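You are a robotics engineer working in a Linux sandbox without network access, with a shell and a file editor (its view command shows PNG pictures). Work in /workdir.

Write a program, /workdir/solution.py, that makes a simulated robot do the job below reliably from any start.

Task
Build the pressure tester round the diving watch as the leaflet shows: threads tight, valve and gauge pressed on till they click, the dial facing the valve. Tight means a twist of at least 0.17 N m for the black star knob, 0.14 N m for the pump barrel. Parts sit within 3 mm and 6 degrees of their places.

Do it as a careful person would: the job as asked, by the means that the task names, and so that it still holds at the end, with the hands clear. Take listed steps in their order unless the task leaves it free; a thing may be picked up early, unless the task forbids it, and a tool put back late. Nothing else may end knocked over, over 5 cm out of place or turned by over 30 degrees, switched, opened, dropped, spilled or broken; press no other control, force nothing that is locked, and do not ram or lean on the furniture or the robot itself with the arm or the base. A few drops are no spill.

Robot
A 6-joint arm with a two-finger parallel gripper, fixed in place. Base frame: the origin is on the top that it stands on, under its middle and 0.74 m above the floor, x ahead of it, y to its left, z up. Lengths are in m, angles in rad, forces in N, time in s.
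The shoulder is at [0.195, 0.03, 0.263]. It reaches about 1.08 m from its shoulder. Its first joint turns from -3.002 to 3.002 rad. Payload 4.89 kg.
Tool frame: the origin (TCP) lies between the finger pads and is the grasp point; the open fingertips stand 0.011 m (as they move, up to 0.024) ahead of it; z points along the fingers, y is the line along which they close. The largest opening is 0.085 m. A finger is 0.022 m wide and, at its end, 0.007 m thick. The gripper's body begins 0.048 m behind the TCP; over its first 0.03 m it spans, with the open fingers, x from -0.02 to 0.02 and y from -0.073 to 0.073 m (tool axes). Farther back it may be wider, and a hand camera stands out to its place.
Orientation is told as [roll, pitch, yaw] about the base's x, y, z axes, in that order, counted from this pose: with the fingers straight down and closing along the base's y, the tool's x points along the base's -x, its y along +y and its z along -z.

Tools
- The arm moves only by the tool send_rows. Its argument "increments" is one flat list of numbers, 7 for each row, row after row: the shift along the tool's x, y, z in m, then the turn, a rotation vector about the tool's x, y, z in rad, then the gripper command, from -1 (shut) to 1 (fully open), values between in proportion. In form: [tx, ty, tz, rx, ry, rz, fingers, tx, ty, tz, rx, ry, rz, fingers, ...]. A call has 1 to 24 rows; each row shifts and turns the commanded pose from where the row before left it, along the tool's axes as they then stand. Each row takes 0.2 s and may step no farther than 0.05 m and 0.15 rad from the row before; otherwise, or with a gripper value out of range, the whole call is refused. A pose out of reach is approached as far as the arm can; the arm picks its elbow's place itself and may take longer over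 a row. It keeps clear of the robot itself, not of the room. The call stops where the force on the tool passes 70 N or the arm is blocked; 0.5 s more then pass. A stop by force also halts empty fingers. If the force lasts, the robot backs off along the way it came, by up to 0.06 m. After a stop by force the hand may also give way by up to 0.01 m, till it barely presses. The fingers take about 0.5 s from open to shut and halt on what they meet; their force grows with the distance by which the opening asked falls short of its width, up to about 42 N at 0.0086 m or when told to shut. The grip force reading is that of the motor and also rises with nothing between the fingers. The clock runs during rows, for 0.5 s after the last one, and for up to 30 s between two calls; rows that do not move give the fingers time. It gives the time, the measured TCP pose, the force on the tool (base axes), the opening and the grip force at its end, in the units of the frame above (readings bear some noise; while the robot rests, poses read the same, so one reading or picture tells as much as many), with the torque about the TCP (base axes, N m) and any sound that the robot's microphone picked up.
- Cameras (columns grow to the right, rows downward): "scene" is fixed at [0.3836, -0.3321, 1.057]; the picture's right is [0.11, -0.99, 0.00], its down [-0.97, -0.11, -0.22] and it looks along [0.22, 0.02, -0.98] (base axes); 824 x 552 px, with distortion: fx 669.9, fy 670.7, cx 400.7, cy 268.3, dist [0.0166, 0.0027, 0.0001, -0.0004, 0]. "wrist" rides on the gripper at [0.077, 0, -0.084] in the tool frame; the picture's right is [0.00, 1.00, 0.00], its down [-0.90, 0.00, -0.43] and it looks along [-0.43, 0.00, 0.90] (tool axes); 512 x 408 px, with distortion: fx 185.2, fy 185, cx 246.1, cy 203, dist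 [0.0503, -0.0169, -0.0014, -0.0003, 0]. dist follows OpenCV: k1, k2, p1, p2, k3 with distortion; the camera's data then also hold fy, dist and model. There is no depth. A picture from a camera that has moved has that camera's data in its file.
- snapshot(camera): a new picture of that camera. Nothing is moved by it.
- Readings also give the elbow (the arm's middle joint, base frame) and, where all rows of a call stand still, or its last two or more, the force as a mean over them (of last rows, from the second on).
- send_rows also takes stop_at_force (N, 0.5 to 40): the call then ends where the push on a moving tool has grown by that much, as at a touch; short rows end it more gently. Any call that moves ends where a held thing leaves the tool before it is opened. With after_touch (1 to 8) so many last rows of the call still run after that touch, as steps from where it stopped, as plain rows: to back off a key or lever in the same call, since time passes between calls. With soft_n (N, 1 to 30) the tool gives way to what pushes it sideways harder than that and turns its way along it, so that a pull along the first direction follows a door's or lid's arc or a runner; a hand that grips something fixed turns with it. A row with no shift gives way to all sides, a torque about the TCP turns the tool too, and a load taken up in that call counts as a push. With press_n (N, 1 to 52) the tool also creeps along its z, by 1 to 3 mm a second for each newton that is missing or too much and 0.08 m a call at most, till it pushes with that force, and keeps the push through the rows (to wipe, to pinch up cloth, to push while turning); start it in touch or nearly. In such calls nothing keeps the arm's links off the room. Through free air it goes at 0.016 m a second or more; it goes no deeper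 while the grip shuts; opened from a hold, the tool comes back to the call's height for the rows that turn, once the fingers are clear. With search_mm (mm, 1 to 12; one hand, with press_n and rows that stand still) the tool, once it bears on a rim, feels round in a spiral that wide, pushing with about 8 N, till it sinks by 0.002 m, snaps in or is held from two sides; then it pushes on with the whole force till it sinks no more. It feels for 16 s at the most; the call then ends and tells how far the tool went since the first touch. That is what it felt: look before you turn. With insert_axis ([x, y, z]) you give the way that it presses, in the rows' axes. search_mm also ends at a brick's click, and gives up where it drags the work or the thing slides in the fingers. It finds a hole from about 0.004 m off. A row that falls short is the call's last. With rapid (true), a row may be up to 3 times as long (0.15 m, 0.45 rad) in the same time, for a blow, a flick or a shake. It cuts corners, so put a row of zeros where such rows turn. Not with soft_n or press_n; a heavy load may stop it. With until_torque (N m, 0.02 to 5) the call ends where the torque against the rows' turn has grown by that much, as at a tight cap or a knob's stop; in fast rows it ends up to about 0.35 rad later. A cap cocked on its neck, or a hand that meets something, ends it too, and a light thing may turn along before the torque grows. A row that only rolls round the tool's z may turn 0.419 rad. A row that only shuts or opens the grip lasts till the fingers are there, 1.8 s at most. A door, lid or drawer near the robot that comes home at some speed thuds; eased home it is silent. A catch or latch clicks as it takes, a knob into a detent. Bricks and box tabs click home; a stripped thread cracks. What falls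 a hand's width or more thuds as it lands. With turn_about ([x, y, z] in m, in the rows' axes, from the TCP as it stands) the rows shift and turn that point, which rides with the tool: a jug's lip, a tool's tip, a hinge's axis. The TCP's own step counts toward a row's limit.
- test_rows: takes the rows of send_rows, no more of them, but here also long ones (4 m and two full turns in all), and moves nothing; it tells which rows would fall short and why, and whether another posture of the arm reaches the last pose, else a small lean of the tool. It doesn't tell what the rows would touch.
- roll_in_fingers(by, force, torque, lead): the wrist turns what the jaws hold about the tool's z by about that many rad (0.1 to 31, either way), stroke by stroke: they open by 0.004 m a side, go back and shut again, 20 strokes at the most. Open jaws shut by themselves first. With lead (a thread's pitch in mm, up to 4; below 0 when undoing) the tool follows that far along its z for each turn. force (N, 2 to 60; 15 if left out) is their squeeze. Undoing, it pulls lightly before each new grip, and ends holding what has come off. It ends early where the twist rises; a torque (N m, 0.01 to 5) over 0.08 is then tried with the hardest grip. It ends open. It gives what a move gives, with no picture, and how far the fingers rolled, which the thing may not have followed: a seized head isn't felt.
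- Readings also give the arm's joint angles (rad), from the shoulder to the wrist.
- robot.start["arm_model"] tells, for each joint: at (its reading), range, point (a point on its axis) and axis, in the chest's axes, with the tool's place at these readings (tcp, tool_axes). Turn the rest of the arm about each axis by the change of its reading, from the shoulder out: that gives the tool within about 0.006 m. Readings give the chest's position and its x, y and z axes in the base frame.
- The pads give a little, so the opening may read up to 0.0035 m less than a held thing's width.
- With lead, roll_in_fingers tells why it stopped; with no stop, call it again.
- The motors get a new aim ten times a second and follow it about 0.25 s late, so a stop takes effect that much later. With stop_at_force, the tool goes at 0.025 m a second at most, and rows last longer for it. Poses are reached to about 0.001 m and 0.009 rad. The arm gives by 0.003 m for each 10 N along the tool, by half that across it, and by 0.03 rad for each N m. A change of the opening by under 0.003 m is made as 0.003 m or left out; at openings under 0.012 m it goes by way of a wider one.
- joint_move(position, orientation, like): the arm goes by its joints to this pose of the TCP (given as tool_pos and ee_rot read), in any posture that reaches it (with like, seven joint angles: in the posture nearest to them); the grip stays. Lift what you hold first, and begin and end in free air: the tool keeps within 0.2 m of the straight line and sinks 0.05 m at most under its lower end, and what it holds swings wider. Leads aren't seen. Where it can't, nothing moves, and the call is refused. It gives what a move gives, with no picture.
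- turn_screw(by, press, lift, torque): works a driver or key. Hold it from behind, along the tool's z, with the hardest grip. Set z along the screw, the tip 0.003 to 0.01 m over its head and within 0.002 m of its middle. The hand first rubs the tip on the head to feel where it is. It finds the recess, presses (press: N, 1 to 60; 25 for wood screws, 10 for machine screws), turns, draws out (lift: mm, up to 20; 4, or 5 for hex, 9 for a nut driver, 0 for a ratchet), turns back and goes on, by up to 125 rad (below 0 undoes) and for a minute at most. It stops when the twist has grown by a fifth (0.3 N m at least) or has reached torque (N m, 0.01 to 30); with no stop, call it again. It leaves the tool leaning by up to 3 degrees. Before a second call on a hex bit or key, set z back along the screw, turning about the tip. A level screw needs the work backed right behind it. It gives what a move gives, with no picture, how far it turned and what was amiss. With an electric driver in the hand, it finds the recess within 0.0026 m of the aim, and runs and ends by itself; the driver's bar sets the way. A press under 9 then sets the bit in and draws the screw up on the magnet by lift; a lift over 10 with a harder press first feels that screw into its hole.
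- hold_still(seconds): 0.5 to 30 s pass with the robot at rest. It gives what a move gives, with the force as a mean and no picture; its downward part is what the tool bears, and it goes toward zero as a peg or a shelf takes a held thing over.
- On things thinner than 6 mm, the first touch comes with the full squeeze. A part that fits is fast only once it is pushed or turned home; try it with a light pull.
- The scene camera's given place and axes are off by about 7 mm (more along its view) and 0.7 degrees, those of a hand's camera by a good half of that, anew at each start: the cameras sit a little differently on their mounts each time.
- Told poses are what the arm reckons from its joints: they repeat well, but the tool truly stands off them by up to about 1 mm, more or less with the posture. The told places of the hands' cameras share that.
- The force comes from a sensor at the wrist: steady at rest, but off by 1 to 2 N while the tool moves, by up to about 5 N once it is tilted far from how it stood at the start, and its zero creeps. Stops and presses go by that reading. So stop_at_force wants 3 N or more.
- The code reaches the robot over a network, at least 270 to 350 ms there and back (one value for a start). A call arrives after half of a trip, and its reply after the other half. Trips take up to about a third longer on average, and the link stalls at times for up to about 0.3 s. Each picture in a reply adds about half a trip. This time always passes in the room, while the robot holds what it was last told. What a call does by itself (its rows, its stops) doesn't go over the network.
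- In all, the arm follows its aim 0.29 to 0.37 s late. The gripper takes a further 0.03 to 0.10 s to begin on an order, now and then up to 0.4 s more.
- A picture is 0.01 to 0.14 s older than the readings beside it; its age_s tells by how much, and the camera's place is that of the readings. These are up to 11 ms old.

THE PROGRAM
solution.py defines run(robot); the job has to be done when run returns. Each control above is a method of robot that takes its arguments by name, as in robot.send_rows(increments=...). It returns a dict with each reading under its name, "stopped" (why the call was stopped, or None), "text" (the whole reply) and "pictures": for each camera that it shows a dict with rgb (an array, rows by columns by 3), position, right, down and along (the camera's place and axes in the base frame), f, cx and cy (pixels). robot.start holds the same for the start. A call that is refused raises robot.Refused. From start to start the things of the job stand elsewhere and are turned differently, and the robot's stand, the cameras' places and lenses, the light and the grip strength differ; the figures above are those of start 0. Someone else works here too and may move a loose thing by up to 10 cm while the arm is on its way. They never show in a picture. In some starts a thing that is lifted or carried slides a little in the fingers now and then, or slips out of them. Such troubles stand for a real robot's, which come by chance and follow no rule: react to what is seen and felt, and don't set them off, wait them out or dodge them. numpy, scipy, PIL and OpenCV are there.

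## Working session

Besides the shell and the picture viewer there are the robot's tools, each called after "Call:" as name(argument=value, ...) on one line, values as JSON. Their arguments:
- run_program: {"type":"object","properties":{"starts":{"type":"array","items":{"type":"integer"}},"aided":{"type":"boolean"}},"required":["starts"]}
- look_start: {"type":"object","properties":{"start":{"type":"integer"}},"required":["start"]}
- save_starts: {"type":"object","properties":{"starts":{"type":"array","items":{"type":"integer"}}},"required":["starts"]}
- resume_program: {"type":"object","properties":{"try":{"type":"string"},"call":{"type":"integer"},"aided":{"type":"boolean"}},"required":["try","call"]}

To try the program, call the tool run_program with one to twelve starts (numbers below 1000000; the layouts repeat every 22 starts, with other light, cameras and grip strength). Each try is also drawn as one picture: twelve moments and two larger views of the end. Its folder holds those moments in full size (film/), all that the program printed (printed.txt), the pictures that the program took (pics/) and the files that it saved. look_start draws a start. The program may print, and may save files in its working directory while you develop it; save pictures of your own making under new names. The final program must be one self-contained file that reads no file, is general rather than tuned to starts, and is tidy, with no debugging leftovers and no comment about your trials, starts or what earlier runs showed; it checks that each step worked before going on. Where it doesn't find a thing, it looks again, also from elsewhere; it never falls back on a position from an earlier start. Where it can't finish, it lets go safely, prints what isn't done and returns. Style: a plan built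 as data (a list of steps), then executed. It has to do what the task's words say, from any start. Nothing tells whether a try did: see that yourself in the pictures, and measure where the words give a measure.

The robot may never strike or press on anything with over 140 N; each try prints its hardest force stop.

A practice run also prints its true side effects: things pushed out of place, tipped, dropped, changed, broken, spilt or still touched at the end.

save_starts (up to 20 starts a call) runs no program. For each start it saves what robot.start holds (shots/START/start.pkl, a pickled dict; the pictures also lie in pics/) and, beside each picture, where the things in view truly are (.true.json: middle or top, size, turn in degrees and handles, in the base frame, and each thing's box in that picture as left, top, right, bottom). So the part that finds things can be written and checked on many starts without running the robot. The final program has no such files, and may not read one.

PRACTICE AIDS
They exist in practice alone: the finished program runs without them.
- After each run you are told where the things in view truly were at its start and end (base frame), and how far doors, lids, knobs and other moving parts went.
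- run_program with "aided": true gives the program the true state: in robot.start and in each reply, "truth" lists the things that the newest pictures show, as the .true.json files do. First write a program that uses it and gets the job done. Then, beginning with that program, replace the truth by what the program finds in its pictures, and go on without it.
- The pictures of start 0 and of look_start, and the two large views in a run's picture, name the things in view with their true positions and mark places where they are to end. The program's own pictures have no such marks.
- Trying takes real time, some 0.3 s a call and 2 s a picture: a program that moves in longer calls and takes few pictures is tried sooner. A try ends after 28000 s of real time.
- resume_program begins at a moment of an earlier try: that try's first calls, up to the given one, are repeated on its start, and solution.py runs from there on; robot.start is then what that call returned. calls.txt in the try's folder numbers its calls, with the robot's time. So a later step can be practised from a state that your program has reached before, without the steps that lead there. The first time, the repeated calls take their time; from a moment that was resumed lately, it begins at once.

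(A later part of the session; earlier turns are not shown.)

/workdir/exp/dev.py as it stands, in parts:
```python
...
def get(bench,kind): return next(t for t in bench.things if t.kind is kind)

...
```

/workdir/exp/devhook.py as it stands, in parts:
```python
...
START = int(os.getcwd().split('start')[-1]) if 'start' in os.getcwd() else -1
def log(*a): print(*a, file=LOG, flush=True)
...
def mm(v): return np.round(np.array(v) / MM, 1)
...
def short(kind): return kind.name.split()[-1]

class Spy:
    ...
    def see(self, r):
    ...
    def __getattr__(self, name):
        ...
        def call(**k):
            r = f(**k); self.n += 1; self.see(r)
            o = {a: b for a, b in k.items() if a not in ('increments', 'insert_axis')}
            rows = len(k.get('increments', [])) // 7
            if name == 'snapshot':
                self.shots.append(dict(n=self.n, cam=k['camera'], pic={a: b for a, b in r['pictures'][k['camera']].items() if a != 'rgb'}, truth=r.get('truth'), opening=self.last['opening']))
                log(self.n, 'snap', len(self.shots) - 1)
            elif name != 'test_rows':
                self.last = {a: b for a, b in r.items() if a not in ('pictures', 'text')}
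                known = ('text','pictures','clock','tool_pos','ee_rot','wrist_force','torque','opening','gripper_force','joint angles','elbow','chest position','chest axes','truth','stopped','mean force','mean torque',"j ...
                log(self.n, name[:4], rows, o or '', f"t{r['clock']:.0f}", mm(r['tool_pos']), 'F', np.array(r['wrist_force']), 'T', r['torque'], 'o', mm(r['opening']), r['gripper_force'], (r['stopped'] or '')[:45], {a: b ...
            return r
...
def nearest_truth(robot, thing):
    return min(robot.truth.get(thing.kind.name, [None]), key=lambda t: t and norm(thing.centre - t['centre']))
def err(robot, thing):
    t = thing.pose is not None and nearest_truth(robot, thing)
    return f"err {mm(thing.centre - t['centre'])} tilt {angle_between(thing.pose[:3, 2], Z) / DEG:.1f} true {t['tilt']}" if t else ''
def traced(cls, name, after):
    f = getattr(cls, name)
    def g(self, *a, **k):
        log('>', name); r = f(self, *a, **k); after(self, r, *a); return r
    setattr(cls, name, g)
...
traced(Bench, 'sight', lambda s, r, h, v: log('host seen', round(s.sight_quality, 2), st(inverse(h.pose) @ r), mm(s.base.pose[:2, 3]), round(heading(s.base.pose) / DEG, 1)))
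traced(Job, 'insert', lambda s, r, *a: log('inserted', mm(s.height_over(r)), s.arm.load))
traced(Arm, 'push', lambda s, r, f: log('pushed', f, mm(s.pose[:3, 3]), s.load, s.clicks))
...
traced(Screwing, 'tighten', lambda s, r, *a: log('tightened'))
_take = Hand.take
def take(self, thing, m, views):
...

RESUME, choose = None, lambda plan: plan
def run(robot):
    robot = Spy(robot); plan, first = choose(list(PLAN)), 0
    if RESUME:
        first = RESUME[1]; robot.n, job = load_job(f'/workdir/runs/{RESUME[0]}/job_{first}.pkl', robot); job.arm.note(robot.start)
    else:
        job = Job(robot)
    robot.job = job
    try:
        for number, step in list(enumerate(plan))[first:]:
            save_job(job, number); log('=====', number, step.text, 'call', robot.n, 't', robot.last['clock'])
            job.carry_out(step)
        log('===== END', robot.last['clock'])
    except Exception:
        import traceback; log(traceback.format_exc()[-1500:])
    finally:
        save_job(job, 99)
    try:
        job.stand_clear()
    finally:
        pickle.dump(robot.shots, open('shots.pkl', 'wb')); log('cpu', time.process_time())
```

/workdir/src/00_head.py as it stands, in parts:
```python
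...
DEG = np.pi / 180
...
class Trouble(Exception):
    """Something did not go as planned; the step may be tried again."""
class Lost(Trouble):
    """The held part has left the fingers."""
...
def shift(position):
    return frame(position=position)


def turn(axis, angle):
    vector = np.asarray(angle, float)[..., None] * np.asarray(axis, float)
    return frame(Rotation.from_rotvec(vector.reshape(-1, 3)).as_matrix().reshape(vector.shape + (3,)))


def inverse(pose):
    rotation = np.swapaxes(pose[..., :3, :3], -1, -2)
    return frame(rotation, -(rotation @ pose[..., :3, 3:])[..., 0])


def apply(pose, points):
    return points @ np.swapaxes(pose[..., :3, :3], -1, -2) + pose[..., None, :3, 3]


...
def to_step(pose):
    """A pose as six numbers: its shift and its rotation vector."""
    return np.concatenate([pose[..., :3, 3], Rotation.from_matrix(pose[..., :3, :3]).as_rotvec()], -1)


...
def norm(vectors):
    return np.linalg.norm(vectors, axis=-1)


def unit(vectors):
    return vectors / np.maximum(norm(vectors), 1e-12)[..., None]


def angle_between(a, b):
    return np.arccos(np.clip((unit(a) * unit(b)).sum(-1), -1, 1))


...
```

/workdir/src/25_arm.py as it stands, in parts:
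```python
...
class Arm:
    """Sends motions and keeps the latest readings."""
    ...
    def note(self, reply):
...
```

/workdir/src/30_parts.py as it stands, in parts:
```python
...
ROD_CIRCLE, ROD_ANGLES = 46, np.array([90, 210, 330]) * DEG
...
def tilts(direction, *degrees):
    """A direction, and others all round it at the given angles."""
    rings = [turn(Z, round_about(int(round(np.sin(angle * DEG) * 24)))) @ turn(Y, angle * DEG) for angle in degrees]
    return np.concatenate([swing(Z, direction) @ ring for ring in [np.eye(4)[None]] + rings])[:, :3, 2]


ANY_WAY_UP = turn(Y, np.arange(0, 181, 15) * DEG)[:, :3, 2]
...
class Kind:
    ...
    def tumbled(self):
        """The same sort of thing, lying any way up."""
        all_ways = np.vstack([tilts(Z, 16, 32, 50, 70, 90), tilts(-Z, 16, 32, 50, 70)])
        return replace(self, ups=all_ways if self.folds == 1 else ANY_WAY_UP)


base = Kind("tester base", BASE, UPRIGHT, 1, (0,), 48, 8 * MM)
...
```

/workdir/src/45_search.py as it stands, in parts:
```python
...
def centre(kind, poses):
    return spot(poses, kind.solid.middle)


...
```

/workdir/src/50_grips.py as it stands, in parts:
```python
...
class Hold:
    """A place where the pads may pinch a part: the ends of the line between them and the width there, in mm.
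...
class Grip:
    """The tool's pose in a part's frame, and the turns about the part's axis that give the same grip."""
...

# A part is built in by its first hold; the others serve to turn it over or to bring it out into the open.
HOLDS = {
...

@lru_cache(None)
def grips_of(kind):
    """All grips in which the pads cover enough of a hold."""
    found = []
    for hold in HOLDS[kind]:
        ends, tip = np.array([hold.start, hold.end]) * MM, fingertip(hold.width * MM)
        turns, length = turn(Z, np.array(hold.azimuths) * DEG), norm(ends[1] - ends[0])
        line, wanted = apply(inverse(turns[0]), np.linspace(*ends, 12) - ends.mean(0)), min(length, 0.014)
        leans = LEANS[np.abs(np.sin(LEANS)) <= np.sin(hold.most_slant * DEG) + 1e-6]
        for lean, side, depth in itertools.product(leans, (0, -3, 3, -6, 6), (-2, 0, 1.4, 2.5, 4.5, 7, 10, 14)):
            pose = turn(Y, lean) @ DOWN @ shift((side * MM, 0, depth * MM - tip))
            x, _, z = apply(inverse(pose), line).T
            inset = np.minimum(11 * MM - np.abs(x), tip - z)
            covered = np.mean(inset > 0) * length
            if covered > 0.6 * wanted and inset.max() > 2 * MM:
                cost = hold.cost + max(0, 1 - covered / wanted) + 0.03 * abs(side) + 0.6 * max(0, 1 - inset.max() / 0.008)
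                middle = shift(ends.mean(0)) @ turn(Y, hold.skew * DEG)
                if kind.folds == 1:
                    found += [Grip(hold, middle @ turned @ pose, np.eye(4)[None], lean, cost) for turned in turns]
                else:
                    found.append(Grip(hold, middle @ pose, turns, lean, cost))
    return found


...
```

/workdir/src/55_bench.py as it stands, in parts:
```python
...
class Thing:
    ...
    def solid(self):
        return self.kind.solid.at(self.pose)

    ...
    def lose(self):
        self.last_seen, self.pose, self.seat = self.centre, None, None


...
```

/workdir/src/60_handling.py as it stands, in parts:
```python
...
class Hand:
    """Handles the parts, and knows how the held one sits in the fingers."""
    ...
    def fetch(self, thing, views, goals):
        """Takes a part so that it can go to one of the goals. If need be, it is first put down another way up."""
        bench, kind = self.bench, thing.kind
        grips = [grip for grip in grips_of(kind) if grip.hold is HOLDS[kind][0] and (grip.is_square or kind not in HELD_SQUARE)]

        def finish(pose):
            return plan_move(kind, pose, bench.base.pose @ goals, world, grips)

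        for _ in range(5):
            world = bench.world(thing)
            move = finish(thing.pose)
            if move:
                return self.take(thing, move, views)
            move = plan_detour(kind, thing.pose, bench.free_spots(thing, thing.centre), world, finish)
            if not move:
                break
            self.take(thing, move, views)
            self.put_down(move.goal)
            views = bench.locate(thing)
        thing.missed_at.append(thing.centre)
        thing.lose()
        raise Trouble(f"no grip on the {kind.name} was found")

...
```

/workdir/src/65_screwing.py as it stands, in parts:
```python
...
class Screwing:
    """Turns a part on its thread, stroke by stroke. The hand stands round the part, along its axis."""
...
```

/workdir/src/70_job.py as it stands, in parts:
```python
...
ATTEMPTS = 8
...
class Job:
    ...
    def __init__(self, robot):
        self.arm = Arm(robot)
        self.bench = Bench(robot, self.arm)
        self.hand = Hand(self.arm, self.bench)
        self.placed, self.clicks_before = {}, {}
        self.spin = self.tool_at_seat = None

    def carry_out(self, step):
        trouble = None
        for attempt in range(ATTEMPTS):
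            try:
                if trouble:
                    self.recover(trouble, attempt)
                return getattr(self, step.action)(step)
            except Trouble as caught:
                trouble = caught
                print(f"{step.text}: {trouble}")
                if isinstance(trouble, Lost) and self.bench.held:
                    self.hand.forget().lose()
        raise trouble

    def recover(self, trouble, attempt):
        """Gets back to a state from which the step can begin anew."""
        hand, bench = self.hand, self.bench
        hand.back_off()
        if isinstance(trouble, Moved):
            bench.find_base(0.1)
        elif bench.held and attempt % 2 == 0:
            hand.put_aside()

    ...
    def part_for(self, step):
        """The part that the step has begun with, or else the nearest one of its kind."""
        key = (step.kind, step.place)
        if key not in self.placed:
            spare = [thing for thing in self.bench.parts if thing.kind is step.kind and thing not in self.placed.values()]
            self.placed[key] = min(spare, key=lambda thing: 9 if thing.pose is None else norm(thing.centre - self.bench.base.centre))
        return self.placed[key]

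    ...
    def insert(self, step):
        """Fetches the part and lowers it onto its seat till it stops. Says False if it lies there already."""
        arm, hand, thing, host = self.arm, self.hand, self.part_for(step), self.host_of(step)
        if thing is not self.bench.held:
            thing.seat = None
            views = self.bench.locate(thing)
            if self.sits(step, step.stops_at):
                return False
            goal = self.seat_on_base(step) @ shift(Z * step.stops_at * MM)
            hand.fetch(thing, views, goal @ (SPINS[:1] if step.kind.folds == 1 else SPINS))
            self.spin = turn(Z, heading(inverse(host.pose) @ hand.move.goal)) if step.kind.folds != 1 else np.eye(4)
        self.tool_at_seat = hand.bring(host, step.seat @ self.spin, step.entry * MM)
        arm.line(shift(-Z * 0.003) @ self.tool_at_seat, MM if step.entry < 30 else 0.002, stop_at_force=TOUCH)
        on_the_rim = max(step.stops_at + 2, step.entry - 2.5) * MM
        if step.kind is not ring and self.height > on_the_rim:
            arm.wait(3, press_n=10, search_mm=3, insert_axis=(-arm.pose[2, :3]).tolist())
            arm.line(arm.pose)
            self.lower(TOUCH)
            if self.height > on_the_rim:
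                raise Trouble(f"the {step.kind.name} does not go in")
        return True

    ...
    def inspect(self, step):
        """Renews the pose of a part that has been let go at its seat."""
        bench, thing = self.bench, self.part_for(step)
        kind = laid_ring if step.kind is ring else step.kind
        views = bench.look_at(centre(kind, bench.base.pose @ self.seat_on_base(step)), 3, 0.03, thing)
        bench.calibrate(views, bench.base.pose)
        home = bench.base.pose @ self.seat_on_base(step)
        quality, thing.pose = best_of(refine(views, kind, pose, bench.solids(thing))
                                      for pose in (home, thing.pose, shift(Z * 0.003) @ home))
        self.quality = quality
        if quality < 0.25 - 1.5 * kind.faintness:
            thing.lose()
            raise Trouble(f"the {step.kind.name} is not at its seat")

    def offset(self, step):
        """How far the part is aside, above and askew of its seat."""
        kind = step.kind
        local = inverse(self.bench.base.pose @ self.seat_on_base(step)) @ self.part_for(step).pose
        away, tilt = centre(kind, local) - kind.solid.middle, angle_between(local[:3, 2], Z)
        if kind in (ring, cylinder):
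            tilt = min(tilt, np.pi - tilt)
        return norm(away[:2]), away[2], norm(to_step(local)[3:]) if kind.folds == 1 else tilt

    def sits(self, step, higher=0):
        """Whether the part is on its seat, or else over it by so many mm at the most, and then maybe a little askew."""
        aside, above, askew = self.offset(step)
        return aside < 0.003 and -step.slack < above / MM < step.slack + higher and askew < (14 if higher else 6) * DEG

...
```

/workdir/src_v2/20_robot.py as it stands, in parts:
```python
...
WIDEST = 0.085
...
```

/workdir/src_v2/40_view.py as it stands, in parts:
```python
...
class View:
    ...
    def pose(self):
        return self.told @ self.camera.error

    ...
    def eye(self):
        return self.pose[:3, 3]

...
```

```bash
cd /workdir && python3 - <<'E'
import sys; sys.path.insert(0,'/workdir')
from exp.sub import sub
sub('50','''        turns, length = turn(Z, np.array(hold.azimuths) * DEG), norm(ends[1] - ends[0])
        line, wanted = apply(inverse(turns[0]), np.linspace(*ends, 12) - ends.mean(0)), min(length, 0.014)
''','''        turns, length = turn(Z, np.array(hold.azimuths) * DEG), norm(ends[1] - ends[0])
        sides = shift(ends.mean(0)) @ turn(Y, hold.skew * DEG) @ turns
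        line, wanted = apply(inverse(sides[0]), np.linspace(*ends, 12)), min(length, 0.014)
''')
sub('50','''                middle = shift(ends.mean(0)) @ turn(Y, hold.skew * DEG)
                if kind.folds == 1:
                    found += [Grip(hold, middle @ turned @ pose, np.eye(4)[None], lean, cost) for turned in turns]
                else:
                    found.append(Grip(hold, middle @ pose, turns, lean, cost))
''','''                if kind.folds == 1:
                    found += [Grip(hold, turned @ pose, np.eye(4)[None], lean, cost) for turned in sides]
                else:
                    found.append(Grip(hold, sides[0] @ pose, turns, lean, cost))
''')
s=open('src/50_grips.py').read()
a=s.index('# A part is built in by its first hold'); b=s.index('@lru_cache(None)\ndef grips_of')
s=s[:a]+'''def end_to_end(length):
    return Hold((0, -2, length / 2), (0, 2, length / 2), length, tuple(range(90, 450, 15)), most_slant=1, cost=1.5, skew=90)


def by_a_lug(angle):
    start, end = ((radius * np.cos(angle), radius * np.sin(angle), 4.5) for radius in (36, ROD_CIRCLE))
    return Hold(start, end, 20.2, (angle / DEG, angle / DEG + 180), cost=1)


# A part is built in by its first hold; the others serve to turn it over or to bring it out into the open.
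HOLDS = {
    ring: [Hold((0, 26.3, 1.6), (0, 26.3, 3.4), 7.4, most_slant=46)],
    stand: [Hold((0, 0, 33), (0, 0, 38.3), 36.2), Hold((0, 0, 13), (0, 0, 32), 12, cost=0.5), end_to_end(38.3)],
    watch: [Hold((0, 0, 3.5), (0, 0, 8), 40, (90, 270)), Hold((0, -1.6, 4), (0, -1.6, 9), 36.8, (0, 180), cost=1)],
    cylinder: [Hold((0, 0, 62), (0, 0, 80), 59.2, squeeze=5), Hold((0, 0, 25), (0, 0, 55), 59.2, squeeze=5, cost=0.5)],
    lip_seal: [Hold((0, 23.2, 6.5), (0, 23.2, 12), 13.3, most_slant=46), Hold((0, 0, 5.8), (0, 0, 12), 59.8, squeeze=10, cost=1)],
    lid: [Hold((0, 0, 9), (0, 0, 25), 24)] + [by_a_lug(angle) for angle in ROD_ANGLES],
    knob: [Hold((0, 0, 6), (0, 0, 16.2), 24.5, tuple(range(0, 360, 30))), end_to_end(16.2)],
    valve: [Hold((0, 0, 14), (0, 0, 24.5), 13.6), Hold((0, 0, 2), (0, 0, 12), 11.6, cost=1), end_to_end(24.5)],
    gauge: [Hold((0, -9, 43.9), (0, 9, 43.9), 49.8, (90, 270), cost=abs(skew) / 100, skew=skew) for skew in (0, 25, -25, 45, -45)]
    + [Hold((0, 0, 2), (0, 0, 16), 15.6, (90, 270), cost=1), Hold((0, 0, 38), (0, 0, 52), 18.5, (0, 180), cost=1)],
    barrel: [Hold((0, 0, 77.7), (0, 0, 92), 25.4), Hold((0, 0, 30), (0, 0, 62), 21.8, cost=0.1), Hold((0, 0, 1), (0, 0, 13), 23.4, cost=1)],
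    plunger: [Hold((0, 0, 75.8), (0, 0, 87), 27.8), Hold((0, 0, 35), (0, 0, 58), 5.8, cost=1), Hold((0, 0, 1), (0, 0, 12), 15, cost=1.5)],
}


'''+s[b:]
open('src/50_grips.py','w').write(s)
sub('30','''        """The same sort of thing, lying any way up."""
        all_ways = np.vstack([tilts(Z, 16, 32, 50, 70, 90), tilts(-Z, 16, 32, 50, 70)])
        return replace(self, ups=all_ways if self.folds == 1 else ANY_WAY_UP)
''','''        """The same sort of thing, lying any way up."""
        if self.folds == 1:
            return replace(self, ups=np.vstack([tilts(Z, 16, 32, 50, 70, 90), tilts(-Z, 16, 32, 50, 70)]))
        return replace(self, ups=ANY_WAY_UP[:7] if self in (ring, cylinder) else ANY_WAY_UP)
''')
sub('70','''        away, tilt = centre(kind, local) - kind.solid.middle, angle_between(local[:3, 2], Z)
        if kind in (ring, cylinder):
            tilt = min(tilt, np.pi - tilt)
        return norm(away[:2]), away[2], norm(to_step(local)[3:]) if kind.folds == 1 else tilt
''','''        away = centre(kind, local) - kind.solid.middle
        return norm(away[:2]), away[2], norm(to_step(local)[3:]) if kind.folds == 1 else angle_between(local[:3, 2], Z)
''')
sub('70','''            thing.lose()
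            raise Trouble(f"the {step.kind.name} is not at''','''            raise Trouble(f"the {step.kind.name} is not at''')
sub('70','''        for attempt in range(ATTEMPTS):
            try:
                if trouble:
                    self.recover(trouble, attempt)''','''        for self.attempt in range(ATTEMPTS):
            try:
                if trouble:
                    self.recover(trouble)''')
sub('70','def recover(self, trouble, attempt):','def recover(self, trouble):')
sub('70','elif bench.held and attempt % 2 == 0:','elif bench.held and self.attempt % 2 == 0:')
sub('70','            if self.sits(step, step.stops_at):\n                return False','            if self.attempt % 2 and self.sits(step, step.stops_at):\n                return False')
sub('70','self.spin = self.tool_at_seat = None','self.attempt, self.spin, self.tool_at_seat = 0, None, None')
h='/workdir/exp/devhook.py'
s=open(h).read()
a=s.index("traced(Job, 'insert'"); b=s.index('_take = Hand.take')
s=s[:a]+'''traced(Job, 'insert', lambda s, r, *a: log('inserted', mm(s.height) if r else 'ALREADY', s.arm.load))
traced(Arm, 'push', lambda s, r, f: log('pushed', f, mm(s.pose[:3, 3]), s.load, s.clicks))
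traced(Job, 'lower', lambda s, r, f: log('lowered', f, mm(s.height)))
def _yaw(s, p):
    t = nearest_truth(s.arm.robot, s.part_for(p)); b = s.arm.robot.truth.get('tester base')
    return f"yaw {(t['yaw'] - b[0]['yaw'] + 180) % 360 - 180:.0f} z {t['centre'][2]}" if t and b else ''
traced(Job, 'inspect', lambda s, r, p: log('inspected', round(s.quality, 2), mm(s.offset(p)[:2]), round(s.offset(p)[2] / DEG, 1), err(s.arm.robot, s.part_for(p)), _yaw(s, p)))
traced(Bench, 'look_round', lambda s, r, t: log('looked round', short(t.kind), round(t.quality, 2), err(s.robot, t), [(mm(x['centre']), x['tilt']) for x in s.robot.truth.get(t.kind.name, [])]))
traced(Job, 'press_from_above', lambda s, r, *a: log('pressed', a[-1], s.arm.clicks))
_run = Screwing.run
def srun(self, steps, **o):
    before = self.arm.joints[5]; r = _run(self, steps, **o)
    self.trace = getattr(self, 'trace', '') + (f" [{self.arm.joints[5] - before:.1f}{'!' * r}]" if len(steps) > 1 else '') + f" {(self.arm.twist - self.rest_twist) * 100:.0f}"
    return r
Screwing.run = srun
traced(Screwing, 'leave', lambda s, r: log('TURNS', getattr(s, 'trace', ''), err(s.arm.robot, s.thing)))
'''+s[b:]
s=s.replace('''            r = f(**k); self.n += 1; self.see(r)
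''','''            r = f(**k); self.n += 1; self.see(r)
''')
s=s.replace('''RESUME, choose =''','''DROP, DROPS, RNG = {}, {}, np.random.default_rng(START + 1000)
_follow = Arm.follow
def follow(self, poses, pace):
    """practice: let a carried part fall on the way"""
    job = self.robot.job; held = job.bench.held
    if held and not DROPS.get(held) and len(poses) > 4:
        DROPS[held] = True
        if RNG.random() < DROP.get(held.kind, DROP.get(None, 0)):
            share = RNG.uniform(0.15, 1); k = max(2, int(len(poses) * share))
            _follow(self, poses[:k], pace)
            way = unit(poses[min(k + 1, len(poses) - 1)][:3, 3] - poses[k - 2][:3, 3]) * pace * (share < 0.95)
            step = np.append(self.pose[:3, :3].T @ way, np.zeros(3))
            tilt = RNG.uniform(0, 0.12) * (RNG.random() < 0.6) * RNG.choice((-1, 1))
            rows = self.rows(np.tile(step * 0.3 + (0, 0, 0, 0, tilt, 0), (4, 1)))
            asked, self.asked = self.asked, min(WIDEST, self.opening + 0.006)
            rows += self.rows(np.tile(step, (4, 1))); self.asked = asked
            rows += self.rows(np.zeros((3, 6)))
            log('INJECTED DROP', short(held.kind), round(share, 2), round(tilt * 4 / DEG))
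            self.note(self.robot.send_rows(increments=rows))
            if self.grip_force < 1 or self.opening < 0.002: raise Lost('dropped for practice')
            raise Trouble('practice drop failed')
    return _follow(self, poses, pace)
Arm.follow = follow

RESUME, choose =''')
open(h,'w').write(s)
E
python3 build.py && cat exp/t38.py exp/cases.py
```

```text
from dev import *
import lib
N=[0]; P=lib.plan_move
def pm(*a):
    N[0]+=1; return P(*a)
lib.plan_move=pm
def show(m,pose):
    return m and f"lean {m.grip.lean / DEG:.0f} cost {m.cost:.2f} goal {mm(m.goal[:3,3])} tilt {angle_between(m.goal[:3,2],Z)/DEG:.0f} tooltilts {[round(angle_between((p @ m.on_part)[:3, 2], -Z) / DEG) for p in (pose, m.goal)]}"
for run,n,kind,si in (('018_start11',4,gauge,-4),('018_start11',99,gauge,-4),('018_start3',99,valve,-5),('018_start17',5,barrel,-3)):
    job=job_of(run,n); b=job.bench; th=next(t for t in b.parts if t.kind is kind); step=PLAN[si]
    world=b.world(th); grips=[g for g in grips_of(kind) if g.hold is HOLDS[kind][0] and (g.is_square or kind is not barrel)]
    goals=job.seat_on_base(step)@shift(Z*step.stops_at*MM)@(SPINS[:1] if kind.folds==1 else SPINS)
    finish=lambda p: lib.plan_move(kind,p,b.base.pose@goals,world,grips)
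    pose=th.pose; print(run,kind.name,mm(th.centre),'base',mm(b.base.pose[:3,3]),heading(b.base.pose)/DEG)
    for k in range(4):
        t=time.time(); N[0]=0; m=finish(pose); print('  direct',round(time.time()-t,1),show(m,pose))
        if m: break
        m=plan_detour(kind,pose,b.free_spots(th,centre(kind,pose)),world,finish); print('  detour',round(time.time()-t,1),N[0],show(m,pose))
        if not m: break
        pose=m.goal
from bundle import *
import re
def cases_of(kind, pattern='runs/01[789]_*', limit=14, per_run=2):
    out=[]; name=kind.name.split()[-1]
    for d in sorted(glob.glob(pattern)):
        run=os.path.basename(d)
        if not os.path.exists(d+'/job_99.pkl'): continue
        L=open(d+'/log.txt').read().split('\n'); step=0; n=0
        for k,l in enumerate(L):
            if l.startswith('====='): step=l.split()[1]
            if l.startswith('located '+name) and n<per_run:
                before=[int(x.split()[2]) for x in L[:k] if re.match(r'\d+ snap',x)][-3:]
                after=[]
                for x in L[k+1:]:
                    if re.match(r'\d+ snap',x): after=[int(x.split()[2])]
                    if x.startswith('reached'): break
                    if x.startswith(('located','PRINT','Trace')): after=[]; break
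                job=job_of(run,int(step)); V=views(run,job.bench.camera,before[0],(after or before)[-1]+1)
                c=np.array([float(x) for x in re.search(r'\[(.*?)\]',l).group(1).split()])*MM
                th=min((t for t in job.bench.parts if t.kind is kind),key=lambda t: 9 if t.pose is None else norm(t.centre-c)); th.pose=None
                q,p=job.bench.search(V,th,c,0.01)
                T=[t for v in V for t in v.truth if t['name']==kind.name]
                t=min(T,key=lambda t:norm(c-t['centre']))
                if q<=0.5: print('skip',run,q,len(V))
                if q>0.5: out.append(dict(views=V,pose=p,known=LOOSE,others=job.bench.solids(th),truth=t,run=run,q=q)); n+=1
                if len(out)>=limit: return out
    return out
def report(C,solid):
    for c in C:
        print(c['run'],round(c['q'],2),'->',round(score(c['views'],solid,c['pose'],c['others']),2),'err',mm(spot(c['pose'],solid.middle)-c['truth']['centre']),'tilt',round(angle_between(c['pose'][:3,2],Z)/DEG,1),c['truth']['tilt'],c['truth']['size'],'low',mm(solid.at(c['pose']).bounds()[0][:,2].min()))
```

```bash
cd /workdir && ls && wc -l src/*.py
```

```text
build.py
exp
lg
lib.py
lq
mont.py
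pics
runs
shots
solution.py
src
src_v1
src_v2
start0
v
   113 src/00_head.py
   206 src/10_solid.py
   140 src/20_robot.py
   203 src/25_arm.py
    94 src/30_parts.py
   248 src/40_view.py
   145 src/45_search.py
   217 src/50_grips.py
   359 src/55_bench.py
   182 src/60_handling.py
   124 src/65_screwing.py
   284 src/70_job.py
  2315 total
```

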